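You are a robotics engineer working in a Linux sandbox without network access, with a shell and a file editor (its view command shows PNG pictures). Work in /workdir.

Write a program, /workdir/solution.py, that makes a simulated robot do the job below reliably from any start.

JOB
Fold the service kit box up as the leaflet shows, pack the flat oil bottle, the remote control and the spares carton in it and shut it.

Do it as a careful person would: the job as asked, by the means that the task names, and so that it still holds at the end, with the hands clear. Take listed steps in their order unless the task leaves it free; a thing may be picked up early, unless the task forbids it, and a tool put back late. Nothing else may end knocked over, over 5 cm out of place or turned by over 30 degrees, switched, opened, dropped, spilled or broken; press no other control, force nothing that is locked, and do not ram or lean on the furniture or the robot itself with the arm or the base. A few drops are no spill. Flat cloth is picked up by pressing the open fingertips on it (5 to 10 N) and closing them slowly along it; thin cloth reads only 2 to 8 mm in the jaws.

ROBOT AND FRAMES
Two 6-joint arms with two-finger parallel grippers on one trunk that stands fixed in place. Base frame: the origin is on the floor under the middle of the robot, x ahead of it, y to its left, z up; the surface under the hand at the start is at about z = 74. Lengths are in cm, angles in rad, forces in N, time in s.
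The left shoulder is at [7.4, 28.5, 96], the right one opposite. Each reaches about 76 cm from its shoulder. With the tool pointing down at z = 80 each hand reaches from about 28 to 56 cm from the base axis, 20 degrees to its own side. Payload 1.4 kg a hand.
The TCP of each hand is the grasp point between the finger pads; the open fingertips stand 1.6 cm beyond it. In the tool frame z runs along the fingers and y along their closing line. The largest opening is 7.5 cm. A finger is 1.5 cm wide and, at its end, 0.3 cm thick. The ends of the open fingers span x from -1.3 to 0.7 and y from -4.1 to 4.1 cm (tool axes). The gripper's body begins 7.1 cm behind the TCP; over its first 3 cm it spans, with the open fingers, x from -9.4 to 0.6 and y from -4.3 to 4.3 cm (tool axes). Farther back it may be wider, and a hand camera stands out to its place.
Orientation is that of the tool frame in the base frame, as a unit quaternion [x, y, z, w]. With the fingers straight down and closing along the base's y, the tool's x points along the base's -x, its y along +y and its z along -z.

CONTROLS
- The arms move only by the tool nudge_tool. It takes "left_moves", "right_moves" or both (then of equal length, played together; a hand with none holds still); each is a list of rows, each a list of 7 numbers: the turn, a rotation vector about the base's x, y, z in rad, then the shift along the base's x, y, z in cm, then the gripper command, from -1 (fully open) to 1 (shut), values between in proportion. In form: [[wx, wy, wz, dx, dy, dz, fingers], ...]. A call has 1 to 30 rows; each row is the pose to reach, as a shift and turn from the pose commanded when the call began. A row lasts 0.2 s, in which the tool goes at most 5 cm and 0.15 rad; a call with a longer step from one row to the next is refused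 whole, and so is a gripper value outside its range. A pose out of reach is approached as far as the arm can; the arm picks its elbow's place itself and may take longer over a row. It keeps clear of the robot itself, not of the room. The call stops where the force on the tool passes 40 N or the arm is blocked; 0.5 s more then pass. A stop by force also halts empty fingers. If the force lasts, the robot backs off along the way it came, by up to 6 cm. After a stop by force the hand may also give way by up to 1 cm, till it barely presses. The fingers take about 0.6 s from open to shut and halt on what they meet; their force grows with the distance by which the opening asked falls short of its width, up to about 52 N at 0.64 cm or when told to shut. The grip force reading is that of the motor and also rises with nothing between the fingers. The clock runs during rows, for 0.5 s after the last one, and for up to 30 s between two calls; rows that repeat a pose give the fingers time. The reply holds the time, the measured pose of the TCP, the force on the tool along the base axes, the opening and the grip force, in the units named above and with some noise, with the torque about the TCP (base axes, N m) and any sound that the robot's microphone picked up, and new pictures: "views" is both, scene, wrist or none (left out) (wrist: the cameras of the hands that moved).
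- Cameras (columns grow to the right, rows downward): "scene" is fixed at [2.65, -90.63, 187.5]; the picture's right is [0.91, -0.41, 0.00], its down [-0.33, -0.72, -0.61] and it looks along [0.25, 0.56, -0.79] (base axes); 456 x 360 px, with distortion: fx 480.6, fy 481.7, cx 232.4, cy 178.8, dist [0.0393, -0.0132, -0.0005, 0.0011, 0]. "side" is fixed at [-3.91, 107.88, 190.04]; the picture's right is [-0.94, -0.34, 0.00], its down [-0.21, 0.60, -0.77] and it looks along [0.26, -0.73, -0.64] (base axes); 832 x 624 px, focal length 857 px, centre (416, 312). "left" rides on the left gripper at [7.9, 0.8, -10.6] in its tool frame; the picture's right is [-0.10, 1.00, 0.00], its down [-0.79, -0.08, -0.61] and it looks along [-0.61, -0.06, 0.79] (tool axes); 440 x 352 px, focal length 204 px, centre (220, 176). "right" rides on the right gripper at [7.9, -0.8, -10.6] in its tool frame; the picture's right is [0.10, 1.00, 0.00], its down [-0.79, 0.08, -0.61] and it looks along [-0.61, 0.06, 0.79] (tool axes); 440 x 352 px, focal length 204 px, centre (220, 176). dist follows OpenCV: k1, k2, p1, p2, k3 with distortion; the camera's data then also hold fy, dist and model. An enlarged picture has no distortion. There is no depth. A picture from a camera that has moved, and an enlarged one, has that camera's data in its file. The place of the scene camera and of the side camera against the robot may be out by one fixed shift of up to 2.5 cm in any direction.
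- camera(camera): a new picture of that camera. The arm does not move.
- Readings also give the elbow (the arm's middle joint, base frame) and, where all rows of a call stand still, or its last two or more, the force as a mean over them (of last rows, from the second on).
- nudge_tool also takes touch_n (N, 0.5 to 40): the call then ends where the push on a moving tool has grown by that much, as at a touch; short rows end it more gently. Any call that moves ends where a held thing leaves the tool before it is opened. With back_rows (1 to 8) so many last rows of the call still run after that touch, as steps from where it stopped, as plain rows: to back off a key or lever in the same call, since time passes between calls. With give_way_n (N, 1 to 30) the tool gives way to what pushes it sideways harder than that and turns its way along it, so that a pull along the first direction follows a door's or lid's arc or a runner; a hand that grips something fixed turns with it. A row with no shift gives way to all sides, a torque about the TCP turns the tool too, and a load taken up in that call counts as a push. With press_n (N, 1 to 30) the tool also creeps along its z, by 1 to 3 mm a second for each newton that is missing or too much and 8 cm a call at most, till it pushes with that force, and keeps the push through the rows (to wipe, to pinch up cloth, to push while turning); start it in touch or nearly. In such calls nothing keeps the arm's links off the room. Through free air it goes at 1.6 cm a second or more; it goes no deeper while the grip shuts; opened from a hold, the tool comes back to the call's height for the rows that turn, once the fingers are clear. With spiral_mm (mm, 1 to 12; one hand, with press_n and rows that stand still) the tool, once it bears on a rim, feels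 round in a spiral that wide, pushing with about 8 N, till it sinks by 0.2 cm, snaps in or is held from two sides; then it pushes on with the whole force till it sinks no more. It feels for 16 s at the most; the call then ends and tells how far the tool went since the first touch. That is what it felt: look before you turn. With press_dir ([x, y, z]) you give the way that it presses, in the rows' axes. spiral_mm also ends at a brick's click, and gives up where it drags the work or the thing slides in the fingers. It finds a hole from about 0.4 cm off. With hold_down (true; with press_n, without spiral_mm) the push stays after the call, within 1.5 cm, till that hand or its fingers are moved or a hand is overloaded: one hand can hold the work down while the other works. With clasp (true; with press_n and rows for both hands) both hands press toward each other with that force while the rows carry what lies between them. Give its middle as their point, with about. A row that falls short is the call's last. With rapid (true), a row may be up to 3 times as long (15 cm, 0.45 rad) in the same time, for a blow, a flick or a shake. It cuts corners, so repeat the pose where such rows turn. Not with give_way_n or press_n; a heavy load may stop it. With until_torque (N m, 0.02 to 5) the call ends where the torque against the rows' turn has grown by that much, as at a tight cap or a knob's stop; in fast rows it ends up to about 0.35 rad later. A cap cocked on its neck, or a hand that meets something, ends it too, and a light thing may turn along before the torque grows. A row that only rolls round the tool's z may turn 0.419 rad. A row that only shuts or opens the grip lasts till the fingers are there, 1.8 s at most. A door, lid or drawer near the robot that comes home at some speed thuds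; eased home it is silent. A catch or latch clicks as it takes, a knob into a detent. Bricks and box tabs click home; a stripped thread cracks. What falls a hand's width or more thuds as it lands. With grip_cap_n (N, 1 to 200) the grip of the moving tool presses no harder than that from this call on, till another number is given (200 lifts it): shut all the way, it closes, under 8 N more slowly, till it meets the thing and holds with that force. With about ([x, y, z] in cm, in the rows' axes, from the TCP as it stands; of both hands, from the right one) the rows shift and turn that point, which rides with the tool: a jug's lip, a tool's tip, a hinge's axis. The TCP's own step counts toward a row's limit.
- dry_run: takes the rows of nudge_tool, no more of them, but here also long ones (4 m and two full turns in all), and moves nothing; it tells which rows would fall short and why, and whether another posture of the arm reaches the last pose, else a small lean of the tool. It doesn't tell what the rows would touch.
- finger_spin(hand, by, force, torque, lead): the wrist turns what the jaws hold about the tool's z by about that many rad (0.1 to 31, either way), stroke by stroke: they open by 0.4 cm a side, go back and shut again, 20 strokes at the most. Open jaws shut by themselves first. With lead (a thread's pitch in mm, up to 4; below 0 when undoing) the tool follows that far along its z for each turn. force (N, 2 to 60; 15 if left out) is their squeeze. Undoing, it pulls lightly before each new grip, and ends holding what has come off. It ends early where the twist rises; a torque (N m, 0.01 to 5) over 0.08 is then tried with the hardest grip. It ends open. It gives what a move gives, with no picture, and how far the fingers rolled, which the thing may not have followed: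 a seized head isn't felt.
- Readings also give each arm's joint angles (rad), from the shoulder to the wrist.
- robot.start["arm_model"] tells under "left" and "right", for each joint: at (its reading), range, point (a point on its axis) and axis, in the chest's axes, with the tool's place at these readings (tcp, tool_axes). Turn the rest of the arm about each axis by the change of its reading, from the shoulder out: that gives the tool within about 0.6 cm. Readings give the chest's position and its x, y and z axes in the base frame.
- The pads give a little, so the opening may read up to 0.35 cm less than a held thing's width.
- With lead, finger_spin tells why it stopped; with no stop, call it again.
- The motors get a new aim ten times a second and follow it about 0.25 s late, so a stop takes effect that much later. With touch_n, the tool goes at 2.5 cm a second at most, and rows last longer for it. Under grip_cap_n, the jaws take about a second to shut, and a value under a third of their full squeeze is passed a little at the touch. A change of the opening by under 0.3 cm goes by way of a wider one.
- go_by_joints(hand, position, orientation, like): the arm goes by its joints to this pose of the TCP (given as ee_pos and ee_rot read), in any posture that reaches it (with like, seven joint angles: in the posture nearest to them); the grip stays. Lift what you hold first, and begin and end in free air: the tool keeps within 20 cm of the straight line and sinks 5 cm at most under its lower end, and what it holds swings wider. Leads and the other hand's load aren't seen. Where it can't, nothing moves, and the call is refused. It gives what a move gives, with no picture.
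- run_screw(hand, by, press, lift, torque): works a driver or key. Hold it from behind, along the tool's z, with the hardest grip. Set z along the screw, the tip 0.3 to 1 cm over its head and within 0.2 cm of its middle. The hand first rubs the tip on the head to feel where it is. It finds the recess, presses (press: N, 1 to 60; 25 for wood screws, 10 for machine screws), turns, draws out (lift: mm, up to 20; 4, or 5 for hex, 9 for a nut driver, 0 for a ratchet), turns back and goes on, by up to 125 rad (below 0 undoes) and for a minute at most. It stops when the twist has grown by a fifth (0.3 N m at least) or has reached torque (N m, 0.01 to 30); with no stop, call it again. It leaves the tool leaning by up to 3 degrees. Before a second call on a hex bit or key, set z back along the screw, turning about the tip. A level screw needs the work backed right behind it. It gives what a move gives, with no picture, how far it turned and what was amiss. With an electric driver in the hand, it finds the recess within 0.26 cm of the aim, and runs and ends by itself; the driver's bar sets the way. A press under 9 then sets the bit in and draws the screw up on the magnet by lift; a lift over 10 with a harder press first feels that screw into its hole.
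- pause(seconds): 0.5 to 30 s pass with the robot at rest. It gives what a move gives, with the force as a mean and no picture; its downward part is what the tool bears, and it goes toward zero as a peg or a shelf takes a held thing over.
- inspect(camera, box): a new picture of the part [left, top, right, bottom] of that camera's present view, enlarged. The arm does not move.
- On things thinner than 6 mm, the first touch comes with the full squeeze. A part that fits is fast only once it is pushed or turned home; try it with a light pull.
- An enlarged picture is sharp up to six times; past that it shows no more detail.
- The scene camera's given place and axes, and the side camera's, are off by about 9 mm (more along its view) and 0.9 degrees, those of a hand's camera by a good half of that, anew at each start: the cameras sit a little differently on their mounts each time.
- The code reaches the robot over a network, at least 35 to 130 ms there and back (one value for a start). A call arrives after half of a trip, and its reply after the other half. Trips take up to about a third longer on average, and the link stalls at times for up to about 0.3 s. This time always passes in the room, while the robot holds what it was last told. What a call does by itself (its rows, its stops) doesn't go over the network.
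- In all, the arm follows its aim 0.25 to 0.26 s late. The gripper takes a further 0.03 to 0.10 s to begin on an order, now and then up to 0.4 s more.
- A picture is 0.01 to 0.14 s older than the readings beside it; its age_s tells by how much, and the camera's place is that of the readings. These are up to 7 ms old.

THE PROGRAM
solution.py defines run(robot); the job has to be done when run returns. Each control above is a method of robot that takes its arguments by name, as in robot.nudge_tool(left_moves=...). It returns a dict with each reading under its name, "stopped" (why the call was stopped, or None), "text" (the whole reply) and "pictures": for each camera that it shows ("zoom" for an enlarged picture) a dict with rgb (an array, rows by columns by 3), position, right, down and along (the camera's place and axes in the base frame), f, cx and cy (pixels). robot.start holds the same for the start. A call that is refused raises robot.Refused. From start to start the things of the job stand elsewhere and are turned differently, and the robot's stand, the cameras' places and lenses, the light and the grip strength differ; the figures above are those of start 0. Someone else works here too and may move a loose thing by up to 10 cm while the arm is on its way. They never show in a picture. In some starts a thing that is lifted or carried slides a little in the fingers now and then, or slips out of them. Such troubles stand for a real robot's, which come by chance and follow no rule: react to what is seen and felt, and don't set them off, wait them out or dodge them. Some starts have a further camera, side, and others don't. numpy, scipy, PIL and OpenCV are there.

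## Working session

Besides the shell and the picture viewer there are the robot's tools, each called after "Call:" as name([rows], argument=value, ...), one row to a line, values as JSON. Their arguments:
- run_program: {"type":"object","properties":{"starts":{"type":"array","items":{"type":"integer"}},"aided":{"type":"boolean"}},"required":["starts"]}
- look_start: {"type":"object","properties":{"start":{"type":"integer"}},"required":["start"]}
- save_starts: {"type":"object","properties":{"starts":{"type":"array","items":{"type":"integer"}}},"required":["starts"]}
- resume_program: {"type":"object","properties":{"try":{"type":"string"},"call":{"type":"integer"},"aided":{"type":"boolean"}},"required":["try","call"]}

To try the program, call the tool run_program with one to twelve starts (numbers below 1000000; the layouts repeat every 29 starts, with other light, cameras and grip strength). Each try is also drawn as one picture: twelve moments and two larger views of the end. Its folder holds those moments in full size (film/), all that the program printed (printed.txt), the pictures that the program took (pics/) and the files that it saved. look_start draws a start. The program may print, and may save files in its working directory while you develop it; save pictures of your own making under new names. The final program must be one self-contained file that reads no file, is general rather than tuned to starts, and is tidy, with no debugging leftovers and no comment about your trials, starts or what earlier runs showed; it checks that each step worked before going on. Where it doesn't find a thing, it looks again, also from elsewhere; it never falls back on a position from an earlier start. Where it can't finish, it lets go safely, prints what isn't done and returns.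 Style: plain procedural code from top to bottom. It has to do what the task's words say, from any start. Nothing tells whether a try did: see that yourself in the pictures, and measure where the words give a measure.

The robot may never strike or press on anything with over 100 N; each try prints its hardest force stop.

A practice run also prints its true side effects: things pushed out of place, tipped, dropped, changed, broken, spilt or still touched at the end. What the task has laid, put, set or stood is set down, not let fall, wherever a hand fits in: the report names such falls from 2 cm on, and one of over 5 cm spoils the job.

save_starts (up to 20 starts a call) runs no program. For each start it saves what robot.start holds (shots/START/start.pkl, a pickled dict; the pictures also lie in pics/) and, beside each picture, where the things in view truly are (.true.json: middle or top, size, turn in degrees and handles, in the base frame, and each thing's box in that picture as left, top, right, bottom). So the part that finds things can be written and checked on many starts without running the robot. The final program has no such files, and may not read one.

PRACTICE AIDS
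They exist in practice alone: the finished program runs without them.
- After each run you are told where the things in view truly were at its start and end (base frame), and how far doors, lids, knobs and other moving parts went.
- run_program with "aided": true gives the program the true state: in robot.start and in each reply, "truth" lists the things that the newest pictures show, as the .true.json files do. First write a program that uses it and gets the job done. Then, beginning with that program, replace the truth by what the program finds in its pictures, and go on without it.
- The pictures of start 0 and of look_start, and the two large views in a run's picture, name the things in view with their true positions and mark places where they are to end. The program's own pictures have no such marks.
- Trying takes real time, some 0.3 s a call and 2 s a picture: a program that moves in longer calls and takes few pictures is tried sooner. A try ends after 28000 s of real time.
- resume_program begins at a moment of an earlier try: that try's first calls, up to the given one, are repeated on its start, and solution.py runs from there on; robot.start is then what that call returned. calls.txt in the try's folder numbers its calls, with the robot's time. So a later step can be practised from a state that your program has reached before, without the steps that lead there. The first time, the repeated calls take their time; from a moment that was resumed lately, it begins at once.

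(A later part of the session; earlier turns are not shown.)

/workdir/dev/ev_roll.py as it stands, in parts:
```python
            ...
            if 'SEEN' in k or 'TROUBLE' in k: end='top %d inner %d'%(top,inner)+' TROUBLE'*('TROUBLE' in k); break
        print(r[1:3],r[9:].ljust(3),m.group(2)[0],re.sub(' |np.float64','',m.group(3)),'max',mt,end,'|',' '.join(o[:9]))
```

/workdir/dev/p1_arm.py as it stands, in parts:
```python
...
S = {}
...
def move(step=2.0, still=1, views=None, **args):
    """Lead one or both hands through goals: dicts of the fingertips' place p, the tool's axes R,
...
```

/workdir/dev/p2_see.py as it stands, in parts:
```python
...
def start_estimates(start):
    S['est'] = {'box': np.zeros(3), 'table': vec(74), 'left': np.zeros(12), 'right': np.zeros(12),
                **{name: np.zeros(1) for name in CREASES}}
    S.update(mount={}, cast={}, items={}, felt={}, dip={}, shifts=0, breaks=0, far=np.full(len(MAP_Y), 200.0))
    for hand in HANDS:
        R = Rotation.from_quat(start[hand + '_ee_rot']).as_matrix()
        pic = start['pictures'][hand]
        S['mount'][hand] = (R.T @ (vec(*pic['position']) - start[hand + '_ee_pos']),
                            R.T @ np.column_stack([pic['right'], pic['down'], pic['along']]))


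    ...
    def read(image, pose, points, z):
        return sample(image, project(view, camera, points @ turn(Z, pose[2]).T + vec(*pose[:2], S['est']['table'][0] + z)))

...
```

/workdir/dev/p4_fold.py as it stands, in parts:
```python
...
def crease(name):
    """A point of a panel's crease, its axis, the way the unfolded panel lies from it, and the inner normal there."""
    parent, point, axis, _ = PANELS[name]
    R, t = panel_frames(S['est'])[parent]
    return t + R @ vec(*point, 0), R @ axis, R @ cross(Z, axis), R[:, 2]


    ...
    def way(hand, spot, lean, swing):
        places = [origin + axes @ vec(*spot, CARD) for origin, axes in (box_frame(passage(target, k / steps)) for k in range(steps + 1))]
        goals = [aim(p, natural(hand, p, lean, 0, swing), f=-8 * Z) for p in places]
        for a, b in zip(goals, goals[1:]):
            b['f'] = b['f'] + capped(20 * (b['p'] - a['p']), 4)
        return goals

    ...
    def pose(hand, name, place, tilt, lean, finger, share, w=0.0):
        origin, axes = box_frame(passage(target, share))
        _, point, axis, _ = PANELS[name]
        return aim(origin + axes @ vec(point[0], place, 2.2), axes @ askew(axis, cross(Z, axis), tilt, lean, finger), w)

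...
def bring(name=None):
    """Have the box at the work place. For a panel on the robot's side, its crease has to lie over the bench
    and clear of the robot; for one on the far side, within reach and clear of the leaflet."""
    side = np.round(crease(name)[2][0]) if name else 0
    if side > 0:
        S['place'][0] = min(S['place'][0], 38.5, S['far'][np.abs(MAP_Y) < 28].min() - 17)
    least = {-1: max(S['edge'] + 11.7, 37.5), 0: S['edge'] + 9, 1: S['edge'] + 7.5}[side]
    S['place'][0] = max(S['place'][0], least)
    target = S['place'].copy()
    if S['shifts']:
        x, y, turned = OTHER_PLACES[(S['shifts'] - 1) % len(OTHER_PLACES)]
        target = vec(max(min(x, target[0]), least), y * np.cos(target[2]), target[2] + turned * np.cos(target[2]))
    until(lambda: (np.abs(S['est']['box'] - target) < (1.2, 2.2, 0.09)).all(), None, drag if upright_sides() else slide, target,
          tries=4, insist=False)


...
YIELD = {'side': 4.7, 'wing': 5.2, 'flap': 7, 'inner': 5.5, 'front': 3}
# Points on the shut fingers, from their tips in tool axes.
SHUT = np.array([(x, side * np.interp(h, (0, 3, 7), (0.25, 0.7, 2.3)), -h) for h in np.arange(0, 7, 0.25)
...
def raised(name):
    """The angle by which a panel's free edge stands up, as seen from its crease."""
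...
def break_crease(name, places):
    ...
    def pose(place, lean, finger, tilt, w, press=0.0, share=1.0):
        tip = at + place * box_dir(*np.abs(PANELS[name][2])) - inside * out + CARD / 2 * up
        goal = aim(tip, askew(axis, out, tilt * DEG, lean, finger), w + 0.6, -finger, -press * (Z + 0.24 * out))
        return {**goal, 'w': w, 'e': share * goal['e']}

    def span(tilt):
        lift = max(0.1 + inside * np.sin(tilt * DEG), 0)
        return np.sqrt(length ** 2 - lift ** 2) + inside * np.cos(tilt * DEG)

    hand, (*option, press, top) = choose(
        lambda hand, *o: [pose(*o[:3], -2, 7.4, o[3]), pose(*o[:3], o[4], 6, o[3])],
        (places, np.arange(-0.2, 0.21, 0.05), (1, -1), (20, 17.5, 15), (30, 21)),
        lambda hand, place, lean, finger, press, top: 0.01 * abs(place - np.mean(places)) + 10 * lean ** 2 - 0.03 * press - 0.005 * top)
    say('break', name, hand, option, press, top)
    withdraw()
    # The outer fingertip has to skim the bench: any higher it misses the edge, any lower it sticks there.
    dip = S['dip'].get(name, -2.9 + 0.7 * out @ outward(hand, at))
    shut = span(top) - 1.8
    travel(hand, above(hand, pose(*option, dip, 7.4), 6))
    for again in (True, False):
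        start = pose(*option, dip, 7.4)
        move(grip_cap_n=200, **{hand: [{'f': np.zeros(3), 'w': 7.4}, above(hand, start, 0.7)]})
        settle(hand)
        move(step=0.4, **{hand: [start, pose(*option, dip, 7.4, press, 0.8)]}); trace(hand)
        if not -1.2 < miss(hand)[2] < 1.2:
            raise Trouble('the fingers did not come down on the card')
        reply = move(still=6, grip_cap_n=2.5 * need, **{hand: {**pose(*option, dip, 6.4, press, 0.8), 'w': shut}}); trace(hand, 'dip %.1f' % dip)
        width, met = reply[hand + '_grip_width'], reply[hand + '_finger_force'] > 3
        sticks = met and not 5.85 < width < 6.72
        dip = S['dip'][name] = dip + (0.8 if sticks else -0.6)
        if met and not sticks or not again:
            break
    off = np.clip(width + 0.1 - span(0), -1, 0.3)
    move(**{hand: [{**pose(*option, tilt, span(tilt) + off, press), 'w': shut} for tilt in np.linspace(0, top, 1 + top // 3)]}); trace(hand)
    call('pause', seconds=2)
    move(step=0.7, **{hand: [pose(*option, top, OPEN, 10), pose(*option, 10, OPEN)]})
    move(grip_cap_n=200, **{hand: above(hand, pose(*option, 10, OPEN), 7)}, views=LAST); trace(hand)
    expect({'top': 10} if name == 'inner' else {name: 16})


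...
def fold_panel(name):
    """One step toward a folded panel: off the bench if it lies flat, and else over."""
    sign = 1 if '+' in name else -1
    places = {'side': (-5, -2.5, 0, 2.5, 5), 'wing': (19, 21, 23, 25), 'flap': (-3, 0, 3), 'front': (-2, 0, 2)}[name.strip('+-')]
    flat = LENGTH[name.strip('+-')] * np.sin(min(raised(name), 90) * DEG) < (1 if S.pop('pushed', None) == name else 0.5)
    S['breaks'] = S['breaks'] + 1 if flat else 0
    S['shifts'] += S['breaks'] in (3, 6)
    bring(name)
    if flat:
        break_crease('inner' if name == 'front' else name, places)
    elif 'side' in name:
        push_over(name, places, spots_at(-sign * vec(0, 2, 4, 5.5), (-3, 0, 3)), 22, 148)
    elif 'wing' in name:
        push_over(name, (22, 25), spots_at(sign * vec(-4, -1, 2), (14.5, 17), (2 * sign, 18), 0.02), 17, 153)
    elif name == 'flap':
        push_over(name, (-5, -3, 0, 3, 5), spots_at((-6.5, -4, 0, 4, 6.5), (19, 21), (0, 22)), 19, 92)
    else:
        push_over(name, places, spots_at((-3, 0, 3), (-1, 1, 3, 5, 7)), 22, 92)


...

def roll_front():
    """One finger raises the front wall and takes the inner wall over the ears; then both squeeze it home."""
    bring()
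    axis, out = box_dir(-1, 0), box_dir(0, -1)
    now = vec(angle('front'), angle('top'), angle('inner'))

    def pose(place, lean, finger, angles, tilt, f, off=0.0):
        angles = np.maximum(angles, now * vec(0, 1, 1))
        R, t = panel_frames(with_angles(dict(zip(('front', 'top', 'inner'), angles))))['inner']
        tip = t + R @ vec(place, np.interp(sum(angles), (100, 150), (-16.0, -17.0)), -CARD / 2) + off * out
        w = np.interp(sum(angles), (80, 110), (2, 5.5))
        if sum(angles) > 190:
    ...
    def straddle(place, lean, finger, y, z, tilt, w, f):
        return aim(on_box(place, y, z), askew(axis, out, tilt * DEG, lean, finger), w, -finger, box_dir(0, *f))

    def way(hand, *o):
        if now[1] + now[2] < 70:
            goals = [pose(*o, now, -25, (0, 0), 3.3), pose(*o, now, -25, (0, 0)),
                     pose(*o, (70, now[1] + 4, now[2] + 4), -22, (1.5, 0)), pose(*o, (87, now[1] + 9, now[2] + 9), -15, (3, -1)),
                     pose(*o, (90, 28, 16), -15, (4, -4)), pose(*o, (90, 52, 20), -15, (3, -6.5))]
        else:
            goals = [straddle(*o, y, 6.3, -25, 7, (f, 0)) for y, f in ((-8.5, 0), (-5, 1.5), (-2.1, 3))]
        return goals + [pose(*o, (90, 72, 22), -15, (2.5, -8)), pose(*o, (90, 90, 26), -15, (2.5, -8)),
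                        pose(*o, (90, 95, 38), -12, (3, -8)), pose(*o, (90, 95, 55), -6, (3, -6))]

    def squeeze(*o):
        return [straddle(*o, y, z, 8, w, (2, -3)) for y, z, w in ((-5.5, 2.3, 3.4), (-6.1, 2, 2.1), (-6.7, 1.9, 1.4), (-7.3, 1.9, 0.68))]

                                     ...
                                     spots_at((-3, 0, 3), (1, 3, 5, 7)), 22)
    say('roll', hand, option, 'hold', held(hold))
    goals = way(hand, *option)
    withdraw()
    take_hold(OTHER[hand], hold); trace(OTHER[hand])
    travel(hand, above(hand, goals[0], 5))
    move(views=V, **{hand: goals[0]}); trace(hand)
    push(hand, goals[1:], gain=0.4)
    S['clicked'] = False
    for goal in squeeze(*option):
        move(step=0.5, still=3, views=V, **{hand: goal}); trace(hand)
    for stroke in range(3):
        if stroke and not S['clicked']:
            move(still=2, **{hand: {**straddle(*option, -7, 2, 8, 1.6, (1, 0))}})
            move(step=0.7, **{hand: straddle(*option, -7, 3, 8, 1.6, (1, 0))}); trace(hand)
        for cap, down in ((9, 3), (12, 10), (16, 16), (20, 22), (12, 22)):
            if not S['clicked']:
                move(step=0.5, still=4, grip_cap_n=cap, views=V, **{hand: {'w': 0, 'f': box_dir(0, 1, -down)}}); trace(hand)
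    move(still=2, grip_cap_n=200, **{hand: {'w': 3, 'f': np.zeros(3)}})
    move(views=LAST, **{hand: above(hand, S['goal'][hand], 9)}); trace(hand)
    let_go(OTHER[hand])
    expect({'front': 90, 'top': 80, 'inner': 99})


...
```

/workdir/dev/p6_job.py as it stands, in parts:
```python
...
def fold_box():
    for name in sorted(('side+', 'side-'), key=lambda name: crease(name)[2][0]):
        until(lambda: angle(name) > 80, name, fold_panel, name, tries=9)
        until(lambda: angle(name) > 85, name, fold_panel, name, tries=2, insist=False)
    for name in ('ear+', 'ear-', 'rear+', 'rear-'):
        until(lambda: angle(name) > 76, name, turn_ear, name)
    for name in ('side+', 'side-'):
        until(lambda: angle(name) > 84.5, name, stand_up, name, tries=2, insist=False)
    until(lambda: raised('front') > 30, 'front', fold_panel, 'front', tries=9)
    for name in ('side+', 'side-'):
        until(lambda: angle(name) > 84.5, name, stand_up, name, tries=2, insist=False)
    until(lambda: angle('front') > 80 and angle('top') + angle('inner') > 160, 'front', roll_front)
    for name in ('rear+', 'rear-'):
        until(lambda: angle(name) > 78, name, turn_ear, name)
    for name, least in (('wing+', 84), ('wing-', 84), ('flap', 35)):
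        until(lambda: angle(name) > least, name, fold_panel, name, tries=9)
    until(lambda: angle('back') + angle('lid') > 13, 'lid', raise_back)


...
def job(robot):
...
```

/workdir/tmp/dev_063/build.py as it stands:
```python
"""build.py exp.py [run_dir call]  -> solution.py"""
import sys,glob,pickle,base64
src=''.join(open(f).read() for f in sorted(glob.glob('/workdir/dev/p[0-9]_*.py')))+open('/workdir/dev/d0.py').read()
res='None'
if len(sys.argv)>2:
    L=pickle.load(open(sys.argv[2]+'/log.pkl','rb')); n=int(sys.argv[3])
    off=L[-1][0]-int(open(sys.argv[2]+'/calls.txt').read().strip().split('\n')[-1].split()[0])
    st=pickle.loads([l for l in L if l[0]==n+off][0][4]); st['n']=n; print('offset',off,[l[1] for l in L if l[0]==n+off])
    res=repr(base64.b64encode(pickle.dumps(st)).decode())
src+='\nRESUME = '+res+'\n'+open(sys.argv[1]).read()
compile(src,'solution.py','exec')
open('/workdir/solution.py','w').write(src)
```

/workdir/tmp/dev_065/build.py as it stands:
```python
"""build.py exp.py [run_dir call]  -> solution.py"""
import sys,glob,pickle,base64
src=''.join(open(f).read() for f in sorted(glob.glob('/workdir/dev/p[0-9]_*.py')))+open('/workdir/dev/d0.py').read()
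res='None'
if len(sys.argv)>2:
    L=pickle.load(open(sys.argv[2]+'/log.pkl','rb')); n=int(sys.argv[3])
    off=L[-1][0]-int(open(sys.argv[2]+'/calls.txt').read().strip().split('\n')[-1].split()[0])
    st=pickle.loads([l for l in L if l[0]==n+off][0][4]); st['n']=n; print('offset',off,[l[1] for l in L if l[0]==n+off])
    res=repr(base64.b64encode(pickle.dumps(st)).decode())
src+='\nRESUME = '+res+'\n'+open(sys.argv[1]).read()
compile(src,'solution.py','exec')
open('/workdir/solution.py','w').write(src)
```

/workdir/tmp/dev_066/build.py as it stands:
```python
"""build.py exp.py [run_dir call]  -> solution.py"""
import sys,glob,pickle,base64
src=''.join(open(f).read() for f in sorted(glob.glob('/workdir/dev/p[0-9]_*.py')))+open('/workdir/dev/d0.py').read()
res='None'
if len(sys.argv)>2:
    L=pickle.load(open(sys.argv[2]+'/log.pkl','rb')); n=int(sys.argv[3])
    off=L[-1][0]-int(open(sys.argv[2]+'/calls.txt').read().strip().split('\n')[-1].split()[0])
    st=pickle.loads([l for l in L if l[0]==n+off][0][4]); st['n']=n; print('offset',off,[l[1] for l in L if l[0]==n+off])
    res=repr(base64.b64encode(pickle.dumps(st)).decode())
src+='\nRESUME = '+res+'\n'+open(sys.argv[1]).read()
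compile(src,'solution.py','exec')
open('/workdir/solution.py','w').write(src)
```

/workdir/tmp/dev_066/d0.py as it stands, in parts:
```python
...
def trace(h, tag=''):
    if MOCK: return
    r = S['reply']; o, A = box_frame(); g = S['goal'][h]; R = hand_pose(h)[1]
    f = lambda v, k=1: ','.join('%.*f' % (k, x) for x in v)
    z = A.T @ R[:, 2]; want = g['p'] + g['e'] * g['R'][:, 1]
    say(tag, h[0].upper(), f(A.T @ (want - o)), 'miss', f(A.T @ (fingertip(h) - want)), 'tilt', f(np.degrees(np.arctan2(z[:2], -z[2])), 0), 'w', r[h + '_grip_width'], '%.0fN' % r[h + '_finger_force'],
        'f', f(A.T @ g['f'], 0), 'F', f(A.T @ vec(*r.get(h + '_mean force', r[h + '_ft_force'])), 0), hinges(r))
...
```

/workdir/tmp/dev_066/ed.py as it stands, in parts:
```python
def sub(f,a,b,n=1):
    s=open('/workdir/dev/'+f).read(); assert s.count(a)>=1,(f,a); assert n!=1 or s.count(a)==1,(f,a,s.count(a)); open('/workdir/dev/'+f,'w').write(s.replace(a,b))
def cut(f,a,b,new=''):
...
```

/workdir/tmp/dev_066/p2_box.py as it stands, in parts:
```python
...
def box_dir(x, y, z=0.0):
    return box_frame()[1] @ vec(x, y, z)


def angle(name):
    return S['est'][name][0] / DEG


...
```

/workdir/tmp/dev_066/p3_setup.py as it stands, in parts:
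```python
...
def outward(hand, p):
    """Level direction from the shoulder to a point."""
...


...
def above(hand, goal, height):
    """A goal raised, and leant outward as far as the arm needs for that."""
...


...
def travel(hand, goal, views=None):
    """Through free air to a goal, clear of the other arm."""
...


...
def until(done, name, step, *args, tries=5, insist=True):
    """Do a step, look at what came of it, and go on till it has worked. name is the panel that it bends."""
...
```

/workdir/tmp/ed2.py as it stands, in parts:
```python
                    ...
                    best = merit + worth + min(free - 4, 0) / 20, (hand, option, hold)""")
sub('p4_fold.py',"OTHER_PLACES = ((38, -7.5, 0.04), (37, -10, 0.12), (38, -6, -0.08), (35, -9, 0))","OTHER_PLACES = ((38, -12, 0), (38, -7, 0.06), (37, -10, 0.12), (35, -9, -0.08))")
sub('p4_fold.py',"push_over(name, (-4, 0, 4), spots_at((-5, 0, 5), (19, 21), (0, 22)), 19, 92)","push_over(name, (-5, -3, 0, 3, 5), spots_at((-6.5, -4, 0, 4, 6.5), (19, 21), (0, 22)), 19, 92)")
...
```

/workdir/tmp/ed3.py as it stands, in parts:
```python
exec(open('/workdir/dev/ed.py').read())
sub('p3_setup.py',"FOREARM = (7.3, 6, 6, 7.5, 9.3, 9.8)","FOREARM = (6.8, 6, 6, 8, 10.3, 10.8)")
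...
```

View /workdir/tmp/v.png

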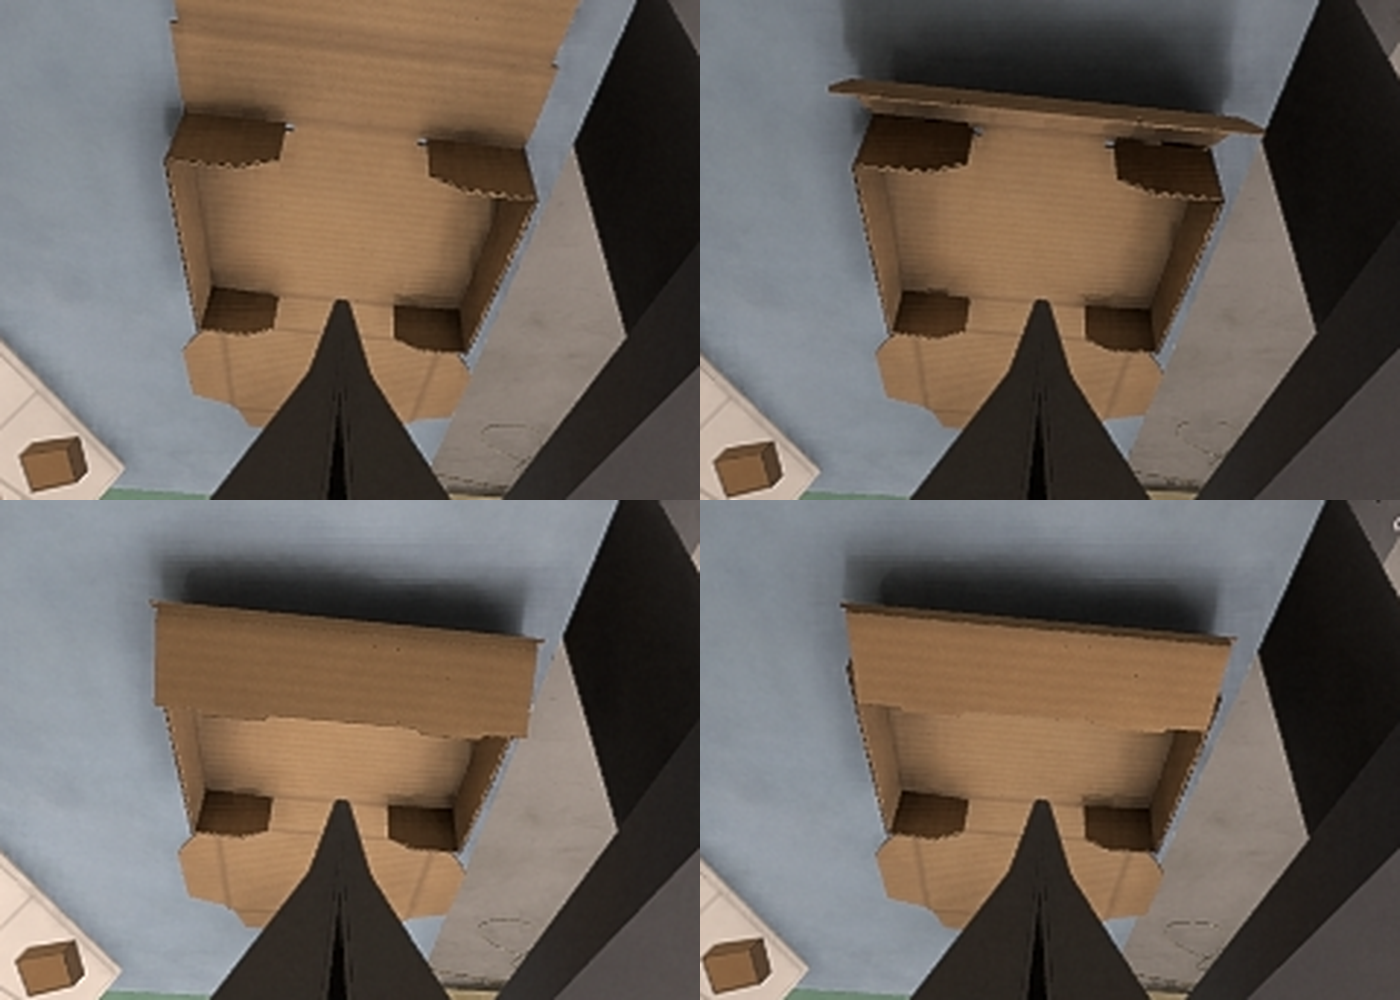

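```bash
cd /workdir && mkdir -p tmp/dev_067 && cp dev/p*.py tmp/dev_067/ && grep -n "'breaks'\|'dip'\|'clicked'\|'shifts'" dev/p*.py && cat dev/ed.py && cat > tmp/ed1.py <<'EOF'
exec(open('dev/ed.py').read())
sub('p4_fold.py', """    dip = S['dip'].get(name, -2.9 + 0.7 * out @ outward(hand, at))
    shut = span(top) - 1.8
    travel(hand, above(hand, pose(*option, dip, 7.4), 6))
    for again in (True, False):
        start = pose(*option, dip, 7.4)
""", """    usual = -3.1 + 0.2 * out @ outward(hand, at) + OTHER_DIPS[(S['breaks'] - 1) % len(OTHER_DIPS)]
    shut = span(top) - 1.8
    travel(hand, above(hand, pose(*option, usual, 7.4), 6))
    for again in (True, False):
        dip = usual + S['dip'].get(name, 0)
        start = pose(*option, dip, 7.4)
""")
sub('p4_fold.py', """        sticks = met and not 5.85 < width < 6.72
        dip = S['dip'][name] = dip + (0.8 if sticks else -0.6)
        if met and not sticks or not again:
            break
""", """        sticks = met and width > 6.75
        S['dip'][name] = S['dip'].get(name, 0) + 0.8 * sticks - 0.6 * (not met)
        if met and not sticks or not again:
            break
""")
sub('p4_fold.py', """10 * lean ** 2 - 0.03 * press - 0.005 * top)""", """10 * lean ** 2
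        - 0.03 * min(S['breaks'], 3) * press - 0.005 * top)""")
sub('p4_fold.py', """# Points on the shut fingers,""", """# Changes to the hand's tilt (degrees) to try in turn when an edge does not come up.
OTHER_DIPS = (0, -0.6, 0, -1.2, 0.7, -0.6, -1.8, 1.4, 0)
# Points on the shut fingers,""")
sub('p4_fold.py', """    target = S['place'].copy()
    if S['shifts']:""", """    target = S['place'].copy()
    if side > 0 and S['breaks'] > 2:
        target[0] = max(min(target[0], 35), least)
    if S['shifts']:""")
sub('p4_fold.py', """    S['shifts'] += S['breaks'] in (3, 6)
""", """    S['shifts'] += S['breaks'] in (5, 8)
""")
sub('p4_fold.py', """    and clear of the robot; for one on the far side, within reach and clear of the leaflet.\"\"\"""", """    and clear of the robot; for one on the far side, within reach and clear of the leaflet, and nearer still
    if it will not come up, since the hand can press harder there.\"\"\"""")
sub('p4_fold.py', """    def way(hand, *o):
        if now[1] + now[2] < 70:""", """    def way(hand, *o):
        if front_stands():
            return [straddle(*o, -5.5, z, 8, 4.5, (0, 0)) for z in (6.3, 4)]
        if now[1] + now[2] < 70:""")
cut('p4_fold.py', """    S['clicked'] = False
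    for goal in squeeze""", """    move(still=2, grip_cap_n=200, **{hand: {'w': 3, 'f': np.zeros(3)}})""", """    # A hard squeeze brings the tabs over their slots; under a light one the fingers slide down and take them in.
    for bite in (0.07, 0.02, 0.12):
        for goal in squeeze(*option):
            width = move(step=0.5, still=3, views=V, **{hand: goal})[hand + '_grip_width']; trace(hand)
        move(still=2, **{hand: {'w': width + 0.3}}); trace(hand)
        for down in (3, 10, 16, 22, 22):
            if not S['clicked']:
                move(step=0.5, still=4, views=V, **{hand: {'w': width - bite, 'f': box_dir(0, 1, -down)}}); trace(hand)
        if S['clicked']:
            break
""")
sub('p4_fold.py', """def roll_front():
    \"\"\"One finger raises the front wall and takes the inner wall over the ears; then both squeeze it home.\"\"\"
    bring()
""", """def front_stands():
    return angle('front') > 80 and angle('top') + angle('inner') > 160


def roll_front():
    \"\"\"One finger raises the front wall and takes the inner wall over the ears; then both squeeze it home.\"\"\"
    S['rolls'], S['clicked'] = S['rolls'] + 1, False
    S['shifts'] += S['rolls'] in (3, 5)
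    bring()
""")
sub('p6_job.py', """    until(lambda: angle('front') > 80 and angle('top') + angle('inner') > 160, 'front', roll_front)
""", """    until(front_stands, 'front', roll_front, tries=6)
    until(lambda: S['clicked'] and front_stands(), 'front', roll_front, tries=2, insist=False)
""")
EOF
python3 tmp/ed1.py; grep -n "A hard squeeze" -B4 -A18 dev/p4_fold.py
```

```text
dev/p1_arm.py:154:        S['clicked'] = True
dev/p3_setup.py:424:        S['shifts'] += isinstance(why, OutOfReach)
dev/p4_fold.py:100:    if S['shifts']:
dev/p4_fold.py:101:        x, y, turned = OTHER_PLACES[(S['shifts'] - 1) % len(OTHER_PLACES)]
dev/p4_fold.py:156:    dip = S['dip'].get(name, -2.9 + 0.7 * out @ outward(hand, at))
dev/p4_fold.py:169:        dip = S['dip'][name] = dip + (0.8 if sticks else -0.6)
dev/p4_fold.py:252:    S['breaks'] = S['breaks'] + 1 if flat else 0
dev/p4_fold.py:253:    S['shifts'] += S['breaks'] in (3, 6)
dev/p4_fold.py:374:    S['clicked'] = False
dev/p4_fold.py:378:        if stroke and not S['clicked']:
dev/p4_fold.py:382:            if not S['clicked']:
def sub(f,a,b,n=1):
    s=open('/workdir/dev/'+f).read(); assert s.count(a)>=1,(f,a); assert n!=1 or s.count(a)==1,(f,a,s.count(a)); open('/workdir/dev/'+f,'w').write(s.replace(a,b))
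def cut(f,a,b,new=''):
    s=open('/workdir/dev/'+f).read(); i=s.index(a); j=s.index(b,i) if b else len(s); open('/workdir/dev/'+f,'w').write(s[:i]+new+s[j:])
385-    take_hold(OTHER[hand], hold); trace(OTHER[hand])
386-    travel(hand, above(hand, goals[0], 5))
387-    move(views=V, **{hand: goals[0]}); trace(hand)
388-    push(hand, goals[1:], gain=0.4)
389:    # A hard squeeze brings the tabs over their slots; under a light one the fingers slide down and take them in.
390-    for bite in (0.07, 0.02, 0.12):
391-        for goal in squeeze(*option):
392-            width = move(step=0.5, still=3, views=V, **{hand: goal})[hand + '_grip_width']; trace(hand)
393-        move(still=2, **{hand: {'w': width + 0.3}}); trace(hand)
394-        for down in (3, 10, 16, 22, 22):
395-            if not S['clicked']:
396-                move(step=0.5, still=4, views=V, **{hand: {'w': width - bite, 'f': box_dir(0, 1, -down)}}); trace(hand)
397-        if S['clicked']:
398-            break
399-    move(still=2, grip_cap_n=200, **{hand: {'w': 3, 'f': np.zeros(3)}})
400-    move(views=LAST, **{hand: above(hand, S['goal'][hand], 9)}); trace(hand)
401-    let_go(OTHER[hand])
402-    expect({'front': 90, 'top': 80, 'inner': 99})
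403-
404-
405-def raise_back():
406-    """One hand takes the flap and lifts the lid and the back wall by it."""
407-    bring()
```

```bash
cd /workdir && grep -n "breaks=" dev/p*.py && sed -i 's/breaks=0,/breaks=0, rolls=0, clicked=False,/' dev/p2_see.py && grep -n "breaks=" dev/p*.py && cat dev/mall.sh && grep -n "click" dev/mock*.py | head; cat > dev/e2.py <<'EOF'
_fold_panel = fold_panel
def fold_panel(name):
    if np.round(crease(name)[2][0]) > 0 and raised(name) < 3: S['breaks'] = 2
    _fold_panel(name)
def main(robot):
    job(robot)
EOF
python3 dev/build.py dev/e2.py; time sh dev/mall.sh 27 20 0 4
```

```text
dev/p2_see.py:16:    S.update(mount={}, cast={}, items={}, felt={}, dip={}, shifts=0, breaks=0, far=np.full(len(MAP_Y), 200.0))
dev/p2_see.py:16:    S.update(mount={}, cast={}, items={}, felt={}, dip={}, shifts=0, breaks=0, rolls=0, clicked=False, far=np.full(len(MAP_Y), 200.0))
cd /workdir
echo $@ | tr ' ' '\n' | OMP_NUM_THREADS=1 xargs -P2 -I{} sh -c 'python3 dev/mock.py {} > tmp/mock{}.txt 2>&1'
for n in $@; do echo "== $n: $(grep -E 'TROUBLE|STOPPED|ARMS|Error|route|drag|draw|park|cpu' tmp/mock$n.txt | sed -E 's/^\[[0-9]+\] //; s/\(.*//; s/\[.*//' | uniq -c | sed -E 's/^ +1 //; s/^ +//' | tr '\n' ';' | cut -c1-330)"; done
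12:        G=s.G; np=G['np']; S=G['S']; r=dict(s.r); r['stopped']=None; r['text']='heard: click' if k.get('grip_cap_n')==14 else ''; r['truth']=[]; r['pictures']={}
== 27: 3 drag left ;2 drag right ;cpu 71.2 sim 1393 calls 550;
== 20: park oil bottle ;3 drag left ;2 drag right ;cpu 68.6 sim 1436 calls 565;
== 0: park spares carton ;5 drag left ;cpu 72.8 sim 1416 calls 562;
== 4: park oil bottle ;drag right ;drag left ;12 ARMS 0.96;4 drag right ;draw remote control right ;cpu 57.0 sim 1473 calls 581;
real	2m22.960s
user	4m12.956s
sys	0m5.307s
```

```bash
cd /workdir && grep -h -E "break (side|wing)|roll|drag" tmp/mock27.txt tmp/mock0.txt tmp/mock4.txt | sed 's/np.float64//g' | cut -c1-110; grep ARMS -B3 tmp/mock4.txt | cut -c1-150 | head -8
```

```text
[20] break side- right (0, -0.0, 1) 20 30
[55] drag left ('side-', 0, 0, 0.0, -1)
[64] break side+ right (0, -0.05, -1) 20 21
[75] drag left ('side-', 0, 0, 0.0, -1)
[223] roll right (1.5, -0.3, -1) hold (3.5, -3.0, 5.0, 0.03, -0.04)
[273] roll right (1.5, -0.15, -1) hold (2.08, -3.0, 5.0, 0.03, -0.04)
[315] drag left ('side-', 0, 0, 0.0, -1)
[324] roll right (0, -0.0, -1) hold (1.68, 0.0, 7.0, 0.03, -0.04)
[366] drag right ('side+', 0, 0, 0.0, -1)
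[375] break wing+ left (21, 0.05, 1) 20 21
[386] drag right ('side+', 0, 0, 0.0, -1)
[420] break wing- left (21, -0.0, -1) 20 30
[32] break side+ left (0, -0.0, -1) 20 30
[67] drag left ('side+', 0, 0, 0.0, -1)
[76] break side- left (0, 0.05, 1) 20 21
[87] drag left ('side+', 0, 0, 0.0, -1)
[235] roll left (-1.5, 0.3, 1) hold (3.5, 3.0, 5.0, 0.03, 0.04)
[285] roll left (-1.5, 0.15, 1) hold (2.08, 3.0, 5.0, 0.03, 0.04)
[327] drag left ('side+', 0, 0, 0.0, -1)
[336] roll left (0, -0.0, 1) hold (1.68, 0.0, 7.0, 0.03, 0.04)
[378] break wing+ right (21, -0.0, 1) 20 30
[414] drag left ('side-', 0, 0, 0.0, 1)
[423] break wing- right (21, -0.05, -1) 20 21
[434] drag left ('side-', 0, 0, 0.0, 1)
[30] break side- right (0, -0.0, 1) 20 21
[65] drag right ('side-', 0, 0, 0.0, 1)
[74] break side+ right (-5, 0.05, -1) 15 21
[111] drag left ('side-', 0, 0, 0.0, -1)
[232] roll right (0, 0.15, -1) hold (2.57, -3.0, 5.0, -0.14, -0.21)
[282] roll right (0, 0.15, -1) hold (2.57, -3.0, 5.0, -0.14, -0.21)
[324] drag right ('side-', 0, 0, 0.0, 1)
[333] roll right (0, -0.0, -1) hold (1.58, 0.0, 7.0, 0.04, -0.03)
[375] drag right ('side-', 0, 0, 0.0, 1)
[384] break wing+ left (23, -0.0, 1) 17.5 21
[420] drag right ('side-', 0, 0, 0.0, 1)
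[429] break wing- left (21, -0.0, -1) 20 21
[465] drag right ('side-', 0, 0, 0.0, 1)
[203] break inner right (-2, 0.05, -1) 20 21
[214] push front right (0, -0.2, 0.0, -1) hold (2.95, 0.0, 7.0, 0.04, -0.03)
[232] roll right (0, 0.15, -1) hold (2.57, -3.0, 5.0, -0.14, -0.21)
[254] ARMS 0.96
[255] ARMS 0.96
[264] ARMS 0.96
[265] ARMS 0.96
[274] ARMS 0.96
```

```bash
cd /workdir && sed -i "s/if k.get('grip_cap_n')==14 else/if any(g['f'][2]<-15 and 0.3<g['w']<1.2 for g in S['goal'].values()) else/" dev/mock.py && cat > dev/e2.py <<'EOF'
V = None
TRIES = 4
_fold_panel, _roll_front = fold_panel, roll_front
def fold_panel(name):
    if S.get('lay') in (1, 2, 12, 20, 7, 10) and np.round(crease(name)[2][0]) > 0 and raised(name) < 3 and S['breaks'] == 0: S['breaks'] = 2
    _fold_panel(name)
def roll_front():
    global V
    V = 'wrist'
    try: _roll_front()
    finally: V = None
def main(robot):
    job(robot)
EOF
python3 dev/build.py dev/e2.py && python3 -c "import ast;ast.parse(open('solution.py').read())" && tail -22 solution.py | head -8
```

```text
    b = gauged(true_box(T)); d = S['est']['box'] - b; d[2] = wrap(d[2])
    tol = lambda n: 5 if 'side' in n or 'wing' in n else 9 if 'ear' in n or n == 'front' else 16
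    off = {n: T[n]['now'] for n in CREASES if n in T and abs(T[n]['now'] - angle(n)) > tol(n)}
    now = {n: round(T[n]['now']) for n in CREASES if n in T}; was = S.get('_was', {}); S['_was'] = now
    say('SEEN t=%.0f' % S['reply']['time_s'], a, S['est']['box'], 'err', d, *['TILT %s' % T['box']['tilt']] * (T['box']['tilt'] > 3),
        ' '.join('%s=%.0f/%.0f' % (n, v, angle(n)) for n, v in now.items() if abs(v - was.get(n, 0)) > 2 or n in off or n == name), *['WRONG', *off] * bool(off))
    return a
```

Call:
run_program(starts=[114,107,94,117,118,120,126,128,131,137,140,142], aided=true)

```text
start 114: the program ran to its end; ended at 1439 s after 593 calls; force stops 2, the hardest at 40 N; side effects: none; picture: runs/069_start114/film.png
truly, at the start (base frame, cm): service kit box middle [37.8, -1.9, 74.1], turned 20.0 degrees; flat oil bottle middle [40.1, -39.2, 75.0], turned -120.0 degrees; service kit box inside top [37.7, -1.8, 74.3], turned 20.0 degrees; remote control middle [61.6, -24.4, 74.8], turned 15.0 degrees; spares carton middle [56.7, 36.7, 75.0], turned -85.0 degrees; service kit box left back ear middle [22.4, 3.6, 74.1], turned to 0.0 degrees (shut 90.0, open 0.0); service kit box back wall middle [34.1, 8.0, 74.1], turned to -0.0 degrees (shut 90.0, open 0.0); service kit box left lid wing middle [19.7, 13.7, 74.1], turned to 0.0 degrees (shut 90.0, open 0.0); service kit box lid middle [30.7, 17.4, 74.1], turned to -0.0 degrees (shut 90.0, open 0.0); service kit box left side middle [26.0, -6.3, 74.1], turned to 0.0 degrees (shut 90.0, open 0.0); service kit box left front ear middle [29.7, -16.3, 74.1], turned to -0.0 degrees (shut 90.0, open 0.0); service kit box lid flap middle [27.3, 26.4, 74.1], turned to 0.0 degrees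 (shut 90.0, open 0.0); service kit box right back ear middle [45.9, 12.3, 74.1], turned to 0.0 degrees (shut 90.0, open 0.0); service kit box right lid wing middle [41.4, 21.7, 74.1], turned to 0.0 degrees (shut 90.0, open 0.0); service kit box front wall middle [41.4, -11.9, 74.1], turned to -0.0 degrees (shut 90.0, open 0.0); service kit box wall top middle [42.4, -14.4, 74.1], turned to -0.0 degrees (shut 90.0, open 0.0)
truly, at the end (base frame, cm): service kit box middle [39.0, -9.5, 74.1], turned -1.0 degrees; flat oil bottle middle [33.1, -9.8, 75.3], turned 0.0 degrees; service kit box inside top [39.0, -9.3, 74.3], turned -1.0 degrees; remote control middle [45.3, -9.7, 75.1], turned -2.0 degrees; spares carton middle [39.4, -5.3, 75.3], turned 178.0 degrees; service kit box wall top middle [38.8, -17.3, 79.0], turned to 79.8 degrees (shut 90.0, open 0.0); red lead middle [31.0, 51.7, 74.3]; service kit box front wall middle [38.8, -17.7, 76.6], turned to 89.5 degrees (shut 90.0, open 0.0); service kit box left front ear middle [31.6, -17.2, 76.6], turned to 89.6 degrees (shut 90.0, open 0.0); service kit box inner wall middle [38.8, -17.0, 76.7], turned to 99.2 degrees (shut 90.0, open 0.0); service kit box lid flap middle [38.9, -16.5, 76.8], turned to 86.4 degrees (shut 90.0, open 0.0); service kit box right front ear middle [46.1, -17.5, 76.6], turned to 89.6 degrees (shut 90.0, open 0.0); service kit box lid middle [39.0, -8.8, 78.8], turned to 93.3 degrees (shut 90.0, open 0.0); brown lead middle [40.0, 61.2, 74.3]; red plug middle [33.4, 62.3, 74.6], turned 0.0 degrees; service kit box left lid wing middle [29.5, -8.9, 77.0], turned to 96.2 degrees (shut 90.0, open 0.0)
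truly, parts that move: service kit box left back ear turns from 90 (shut) to 0 (open) degrees: 0 at the start, -31.1 to 152.2 on the way, 89.4 at the end; service kit box back wall turns from 90 (shut) to 0 (open) degrees: -0 at the start, -0.6 to 90.5 on the way, 87.4 at the end; service kit box left lid wing turns from 90 (shut) to 0 (open) degrees: 0 at the start, 0 to 161.3 on the way, 96.2 at the end; service kit box lid turns from 90 (shut) to 0 (open) degrees: -0 at the start, -0.3 to 93.3 on the way, 93.3 at the end; service kit box left side turns from 90 (shut) to 0 (open) degrees: 0 at the start, 0 to 147.5 on the way, 89.6 at the end; service kit box left front ear turns from 90 (shut) to 0 (open) degrees: -0 at the start, -31.2 to 147.4 on the way, 89.6 at the end; service kit box lid flap turns from 90 (shut) to 0 (open) degrees: 0 at the start, 0 to 121.7 on the way, 86.4 at the end; service kit box right back ear turns from 90 (shut) to 0 (open) degrees: 0 at the start, -29.3 to 152.1 on the way, 89.4 at the end
Trying again, because what the right hand held has slipped out.
Trying again, because what the right hand held has slipped out.
The box is folded, packed and shut.

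start 107: the program ran to its end; ended at 1577 s after 630 calls; force stops 0; side effects: none; picture: runs/069_start107/film.png
truly, at the start (base frame, cm): service kit box middle [43.0, -7.5, 74.1], turned 20.0 degrees; flat oil bottle middle [37.0, -33.1, 75.0], turned 134.0 degrees; service kit box inside top [43.0, -7.4, 74.3], turned 20.0 degrees; remote control middle [64.7, -29.6, 74.8], turned -19.0 degrees; spares carton middle [41.6, 41.1, 75.0], turned -154.0 degrees; service kit box lid middle [35.9, 11.8, 74.1], turned to 0.0 degrees (shut 90.0, open 0.0); service kit box left lid wing middle [25.0, 8.1, 74.1], turned to 0.0 degrees (shut 90.0, open 0.0); service kit box back wall middle [39.4, 2.4, 74.1], turned to -0.0 degrees (shut 90.0, open 0.0); service kit box left back ear middle [27.6, -2.0, 74.1], turned to 0.0 degrees (shut 90.0, open 0.0); service kit box lid flap middle [32.6, 20.8, 74.1], turned to 0.0 degrees (shut 90.0, open 0.0); service kit box right lid wing middle [46.6, 16.1, 74.1], turned to 0.0 degrees (shut 90.0, open 0.0); service kit box right back ear middle [51.2, 6.7, 74.1], turned to 0.0 degrees (shut 90.0, open 0.0); service kit box left side middle [31.2, -11.9, 74.1], turned to 0.0 degrees (shut 90.0, open 0.0); service kit box right side middle [54.8, -3.2, 74.1], turned to 0.0 degrees (shut 90.0, open 0.0); iron flywheel middle [45.5, -79.5, 75.2], turned -65.0 degrees; service kit box front wall middle [46.7, -17.5, 74.1], turned to -0.0 degrees (shut 90.0, open 0.0)
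truly, at the end (base frame, cm): service kit box middle [36.9, -12.4, 74.1], turned 0.0 degrees; flat oil bottle middle [30.9, -12.8, 75.3], turned 179.0 degrees; service kit box inside top [36.9, -12.3, 74.3], turned 0.0 degrees; remote control middle [42.9, -12.4, 75.1], turned 0.0 degrees; spares carton middle [36.9, -8.3, 75.3], turned 180.0 degrees; service kit box wall top middle [36.9, -20.3, 79.0], turned to 80.3 degrees (shut 90.0, open 0.0); service kit box front wall middle [36.9, -20.6, 76.6], turned to 89.5 degrees (shut 90.0, open 0.0); service kit box left front ear middle [29.6, -20.2, 76.6], turned to 89.6 degrees (shut 90.0, open 0.0); service kit box inner wall middle [36.9, -19.9, 76.7], turned to 98.8 degrees (shut 90.0, open 0.0); service kit box lid flap middle [36.9, -19.5, 76.9], turned to 86.8 degrees (shut 90.0, open 0.0); red lead middle [31.0, 51.7, 74.3]; service kit box right front ear middle [44.1, -20.3, 76.6], turned to 89.6 degrees (shut 90.0, open 0.0); service kit box lid middle [36.9, -11.7, 78.9], turned to 92.9 degrees (shut 90.0, open 0.0); service kit box left lid wing middle [27.4, -12.0, 77.1], turned to 93.6 degrees (shut 90.0, open 0.0); service kit box left side middle [26.8, -12.4, 76.6], turned to 89.5 degrees (shut 90.0, open 0.0); red plug middle [33.4, 62.3, 74.6], turned 0.0 degrees
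truly, parts that move: service kit box lid turns from 90 (shut) to 0 (open) degrees: 0 at the start, -0.4 to 92.9 on the way, 92.9 at the end; service kit box left lid wing turns from 90 (shut) to 0 (open) degrees: 0 at the start, 0 to 156.6 on the way, 93.6 at the end; service kit box back wall turns from 90 (shut) to 0 (open) degrees: -0 at the start, -1.1 to 90.5 on the way, 87.4 at the end; service kit box left back ear turns from 90 (shut) to 0 (open) degrees: 0 at the start, -27.1 to 153.3 on the way, 89.5 at the end; service kit box lid flap turns from 90 (shut) to 0 (open) degrees: 0 at the start, 0 to 122 on the way, 86.8 at the end; service kit box right lid wing turns from 90 (shut) to 0 (open) degrees: 0 at the start, 0 to 164.5 on the way, 98.5 at the end; service kit box right back ear turns from 90 (shut) to 0 (open) degrees: 0 at the start, -30.9 to 141.2 on the way, 89.4 at the end; service kit box left side turns from 90 (shut) to 0 (open) degrees: 0 at the start, 0 to 145.9 on the way, 89.5 at the end
The box is folded, packed and shut.

start 94: the program ran to its end; ended at 1532 s after 687 calls; force stops 2, the hardest at 40 N; side effects: none; picture: runs/069_start94/film.png
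truly, at the start (base frame, cm): service kit box middle [41.3, -7.9, 74.1], turned -10.0 degrees; flat oil bottle middle [42.3, -39.9, 75.0], turned 101.0 degrees; service kit box inside top [41.3, -7.7, 74.3], turned -10.0 degrees; remote control middle [30.0, -34.9, 74.8], turned -107.0 degrees; spares carton middle [30.3, 27.5, 75.0], turned -177.0 degrees; service kit box left back ear middle [30.9, 4.7, 74.1], turned to 0.0 degrees (shut 90.0, open 0.0); service kit box left lid wing middle [33.7, 14.8, 74.1], turned to 0.0 degrees (shut 90.0, open 0.0); service kit box left side middle [28.9, -5.6, 74.1], turned to 0.0 degrees (shut 90.0, open 0.0); service kit box back wall middle [43.2, 2.5, 74.1], turned to -0.0 degrees (shut 90.0, open 0.0); service kit box lid middle [45.0, 12.4, 74.1], turned to 0.0 degrees (shut 90.0, open 0.0); service kit box inner wall middle [38.4, -23.6, 74.1], turned to -0.0 degrees (shut 90.0, open 0.0); service kit box left front ear middle [27.0, -16.2, 74.1], turned to -0.0 degrees (shut 90.0, open 0.0); service kit box wall top middle [38.9, -21.0, 74.1], turned to -0.0 degrees (shut 90.0, open 0.0); service kit box front wall middle [39.4, -18.3, 74.1], turned to -0.0 degrees (shut 90.0, open 0.0); service kit box lid flap middle [46.8, 21.9, 74.1], turned to 0.0 degrees (shut 90.0, open 0.0); service kit box right back ear middle [55.5, 0.2, 74.1], turned to 0.0 degrees (shut 90.0, open 0.0)
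truly, at the end (base frame, cm): service kit box middle [37.0, -18.9, 74.1], turned -23.0 degrees; flat oil bottle middle [42.3, -39.9, 75.0], turned 101.0 degrees; service kit box inside top [37.0, -18.7, 74.3], turned -23.0 degrees; remote control middle [31.3, -37.7, 74.8], turned -108.0 degrees; spares carton middle [41.8, 31.3, 75.0], turned 180.0 degrees; service kit box inner wall middle [32.8, -28.5, 79.7], turned to 74.1 degrees (shut 90.0, open 0.0); service kit box wall top middle [32.3, -29.8, 77.7], turned to 15.0 degrees (shut 90.0, open 0.0); service kit box lid flap middle [48.8, 8.9, 75.1], turned to 0.9 degrees (shut 90.0, open 0.0); service kit box front wall middle [33.1, -28.0, 75.8], turned to 42.6 degrees (shut 90.0, open 0.0); service kit box right front ear middle [40.6, -29.1, 76.7], turned to 86.8 degrees (shut 90.0, open 0.0); service kit box left front ear middle [27.1, -23.3, 76.7], turned to 87.7 degrees (shut 90.0, open 0.0); service kit box lid middle [45.0, 0.1, 74.7], turned to -1.6 degrees (shut 90.0, open 0.0); service kit box right lid wing middle [55.8, -4.2, 74.8], turned to -0.3 degrees (shut 90.0, open 0.0); service kit box left lid wing middle [34.5, 4.9, 74.8], turned to 0.7 degrees (shut 90.0, open 0.0); service kit box left side middle [27.5, -14.9, 76.6], turned to 87.1 degrees (shut 90.0, open 0.0); service kit box right side middle [46.4, -22.9, 76.6], turned to 86.6 degrees (shut 90.0, open 0.0)
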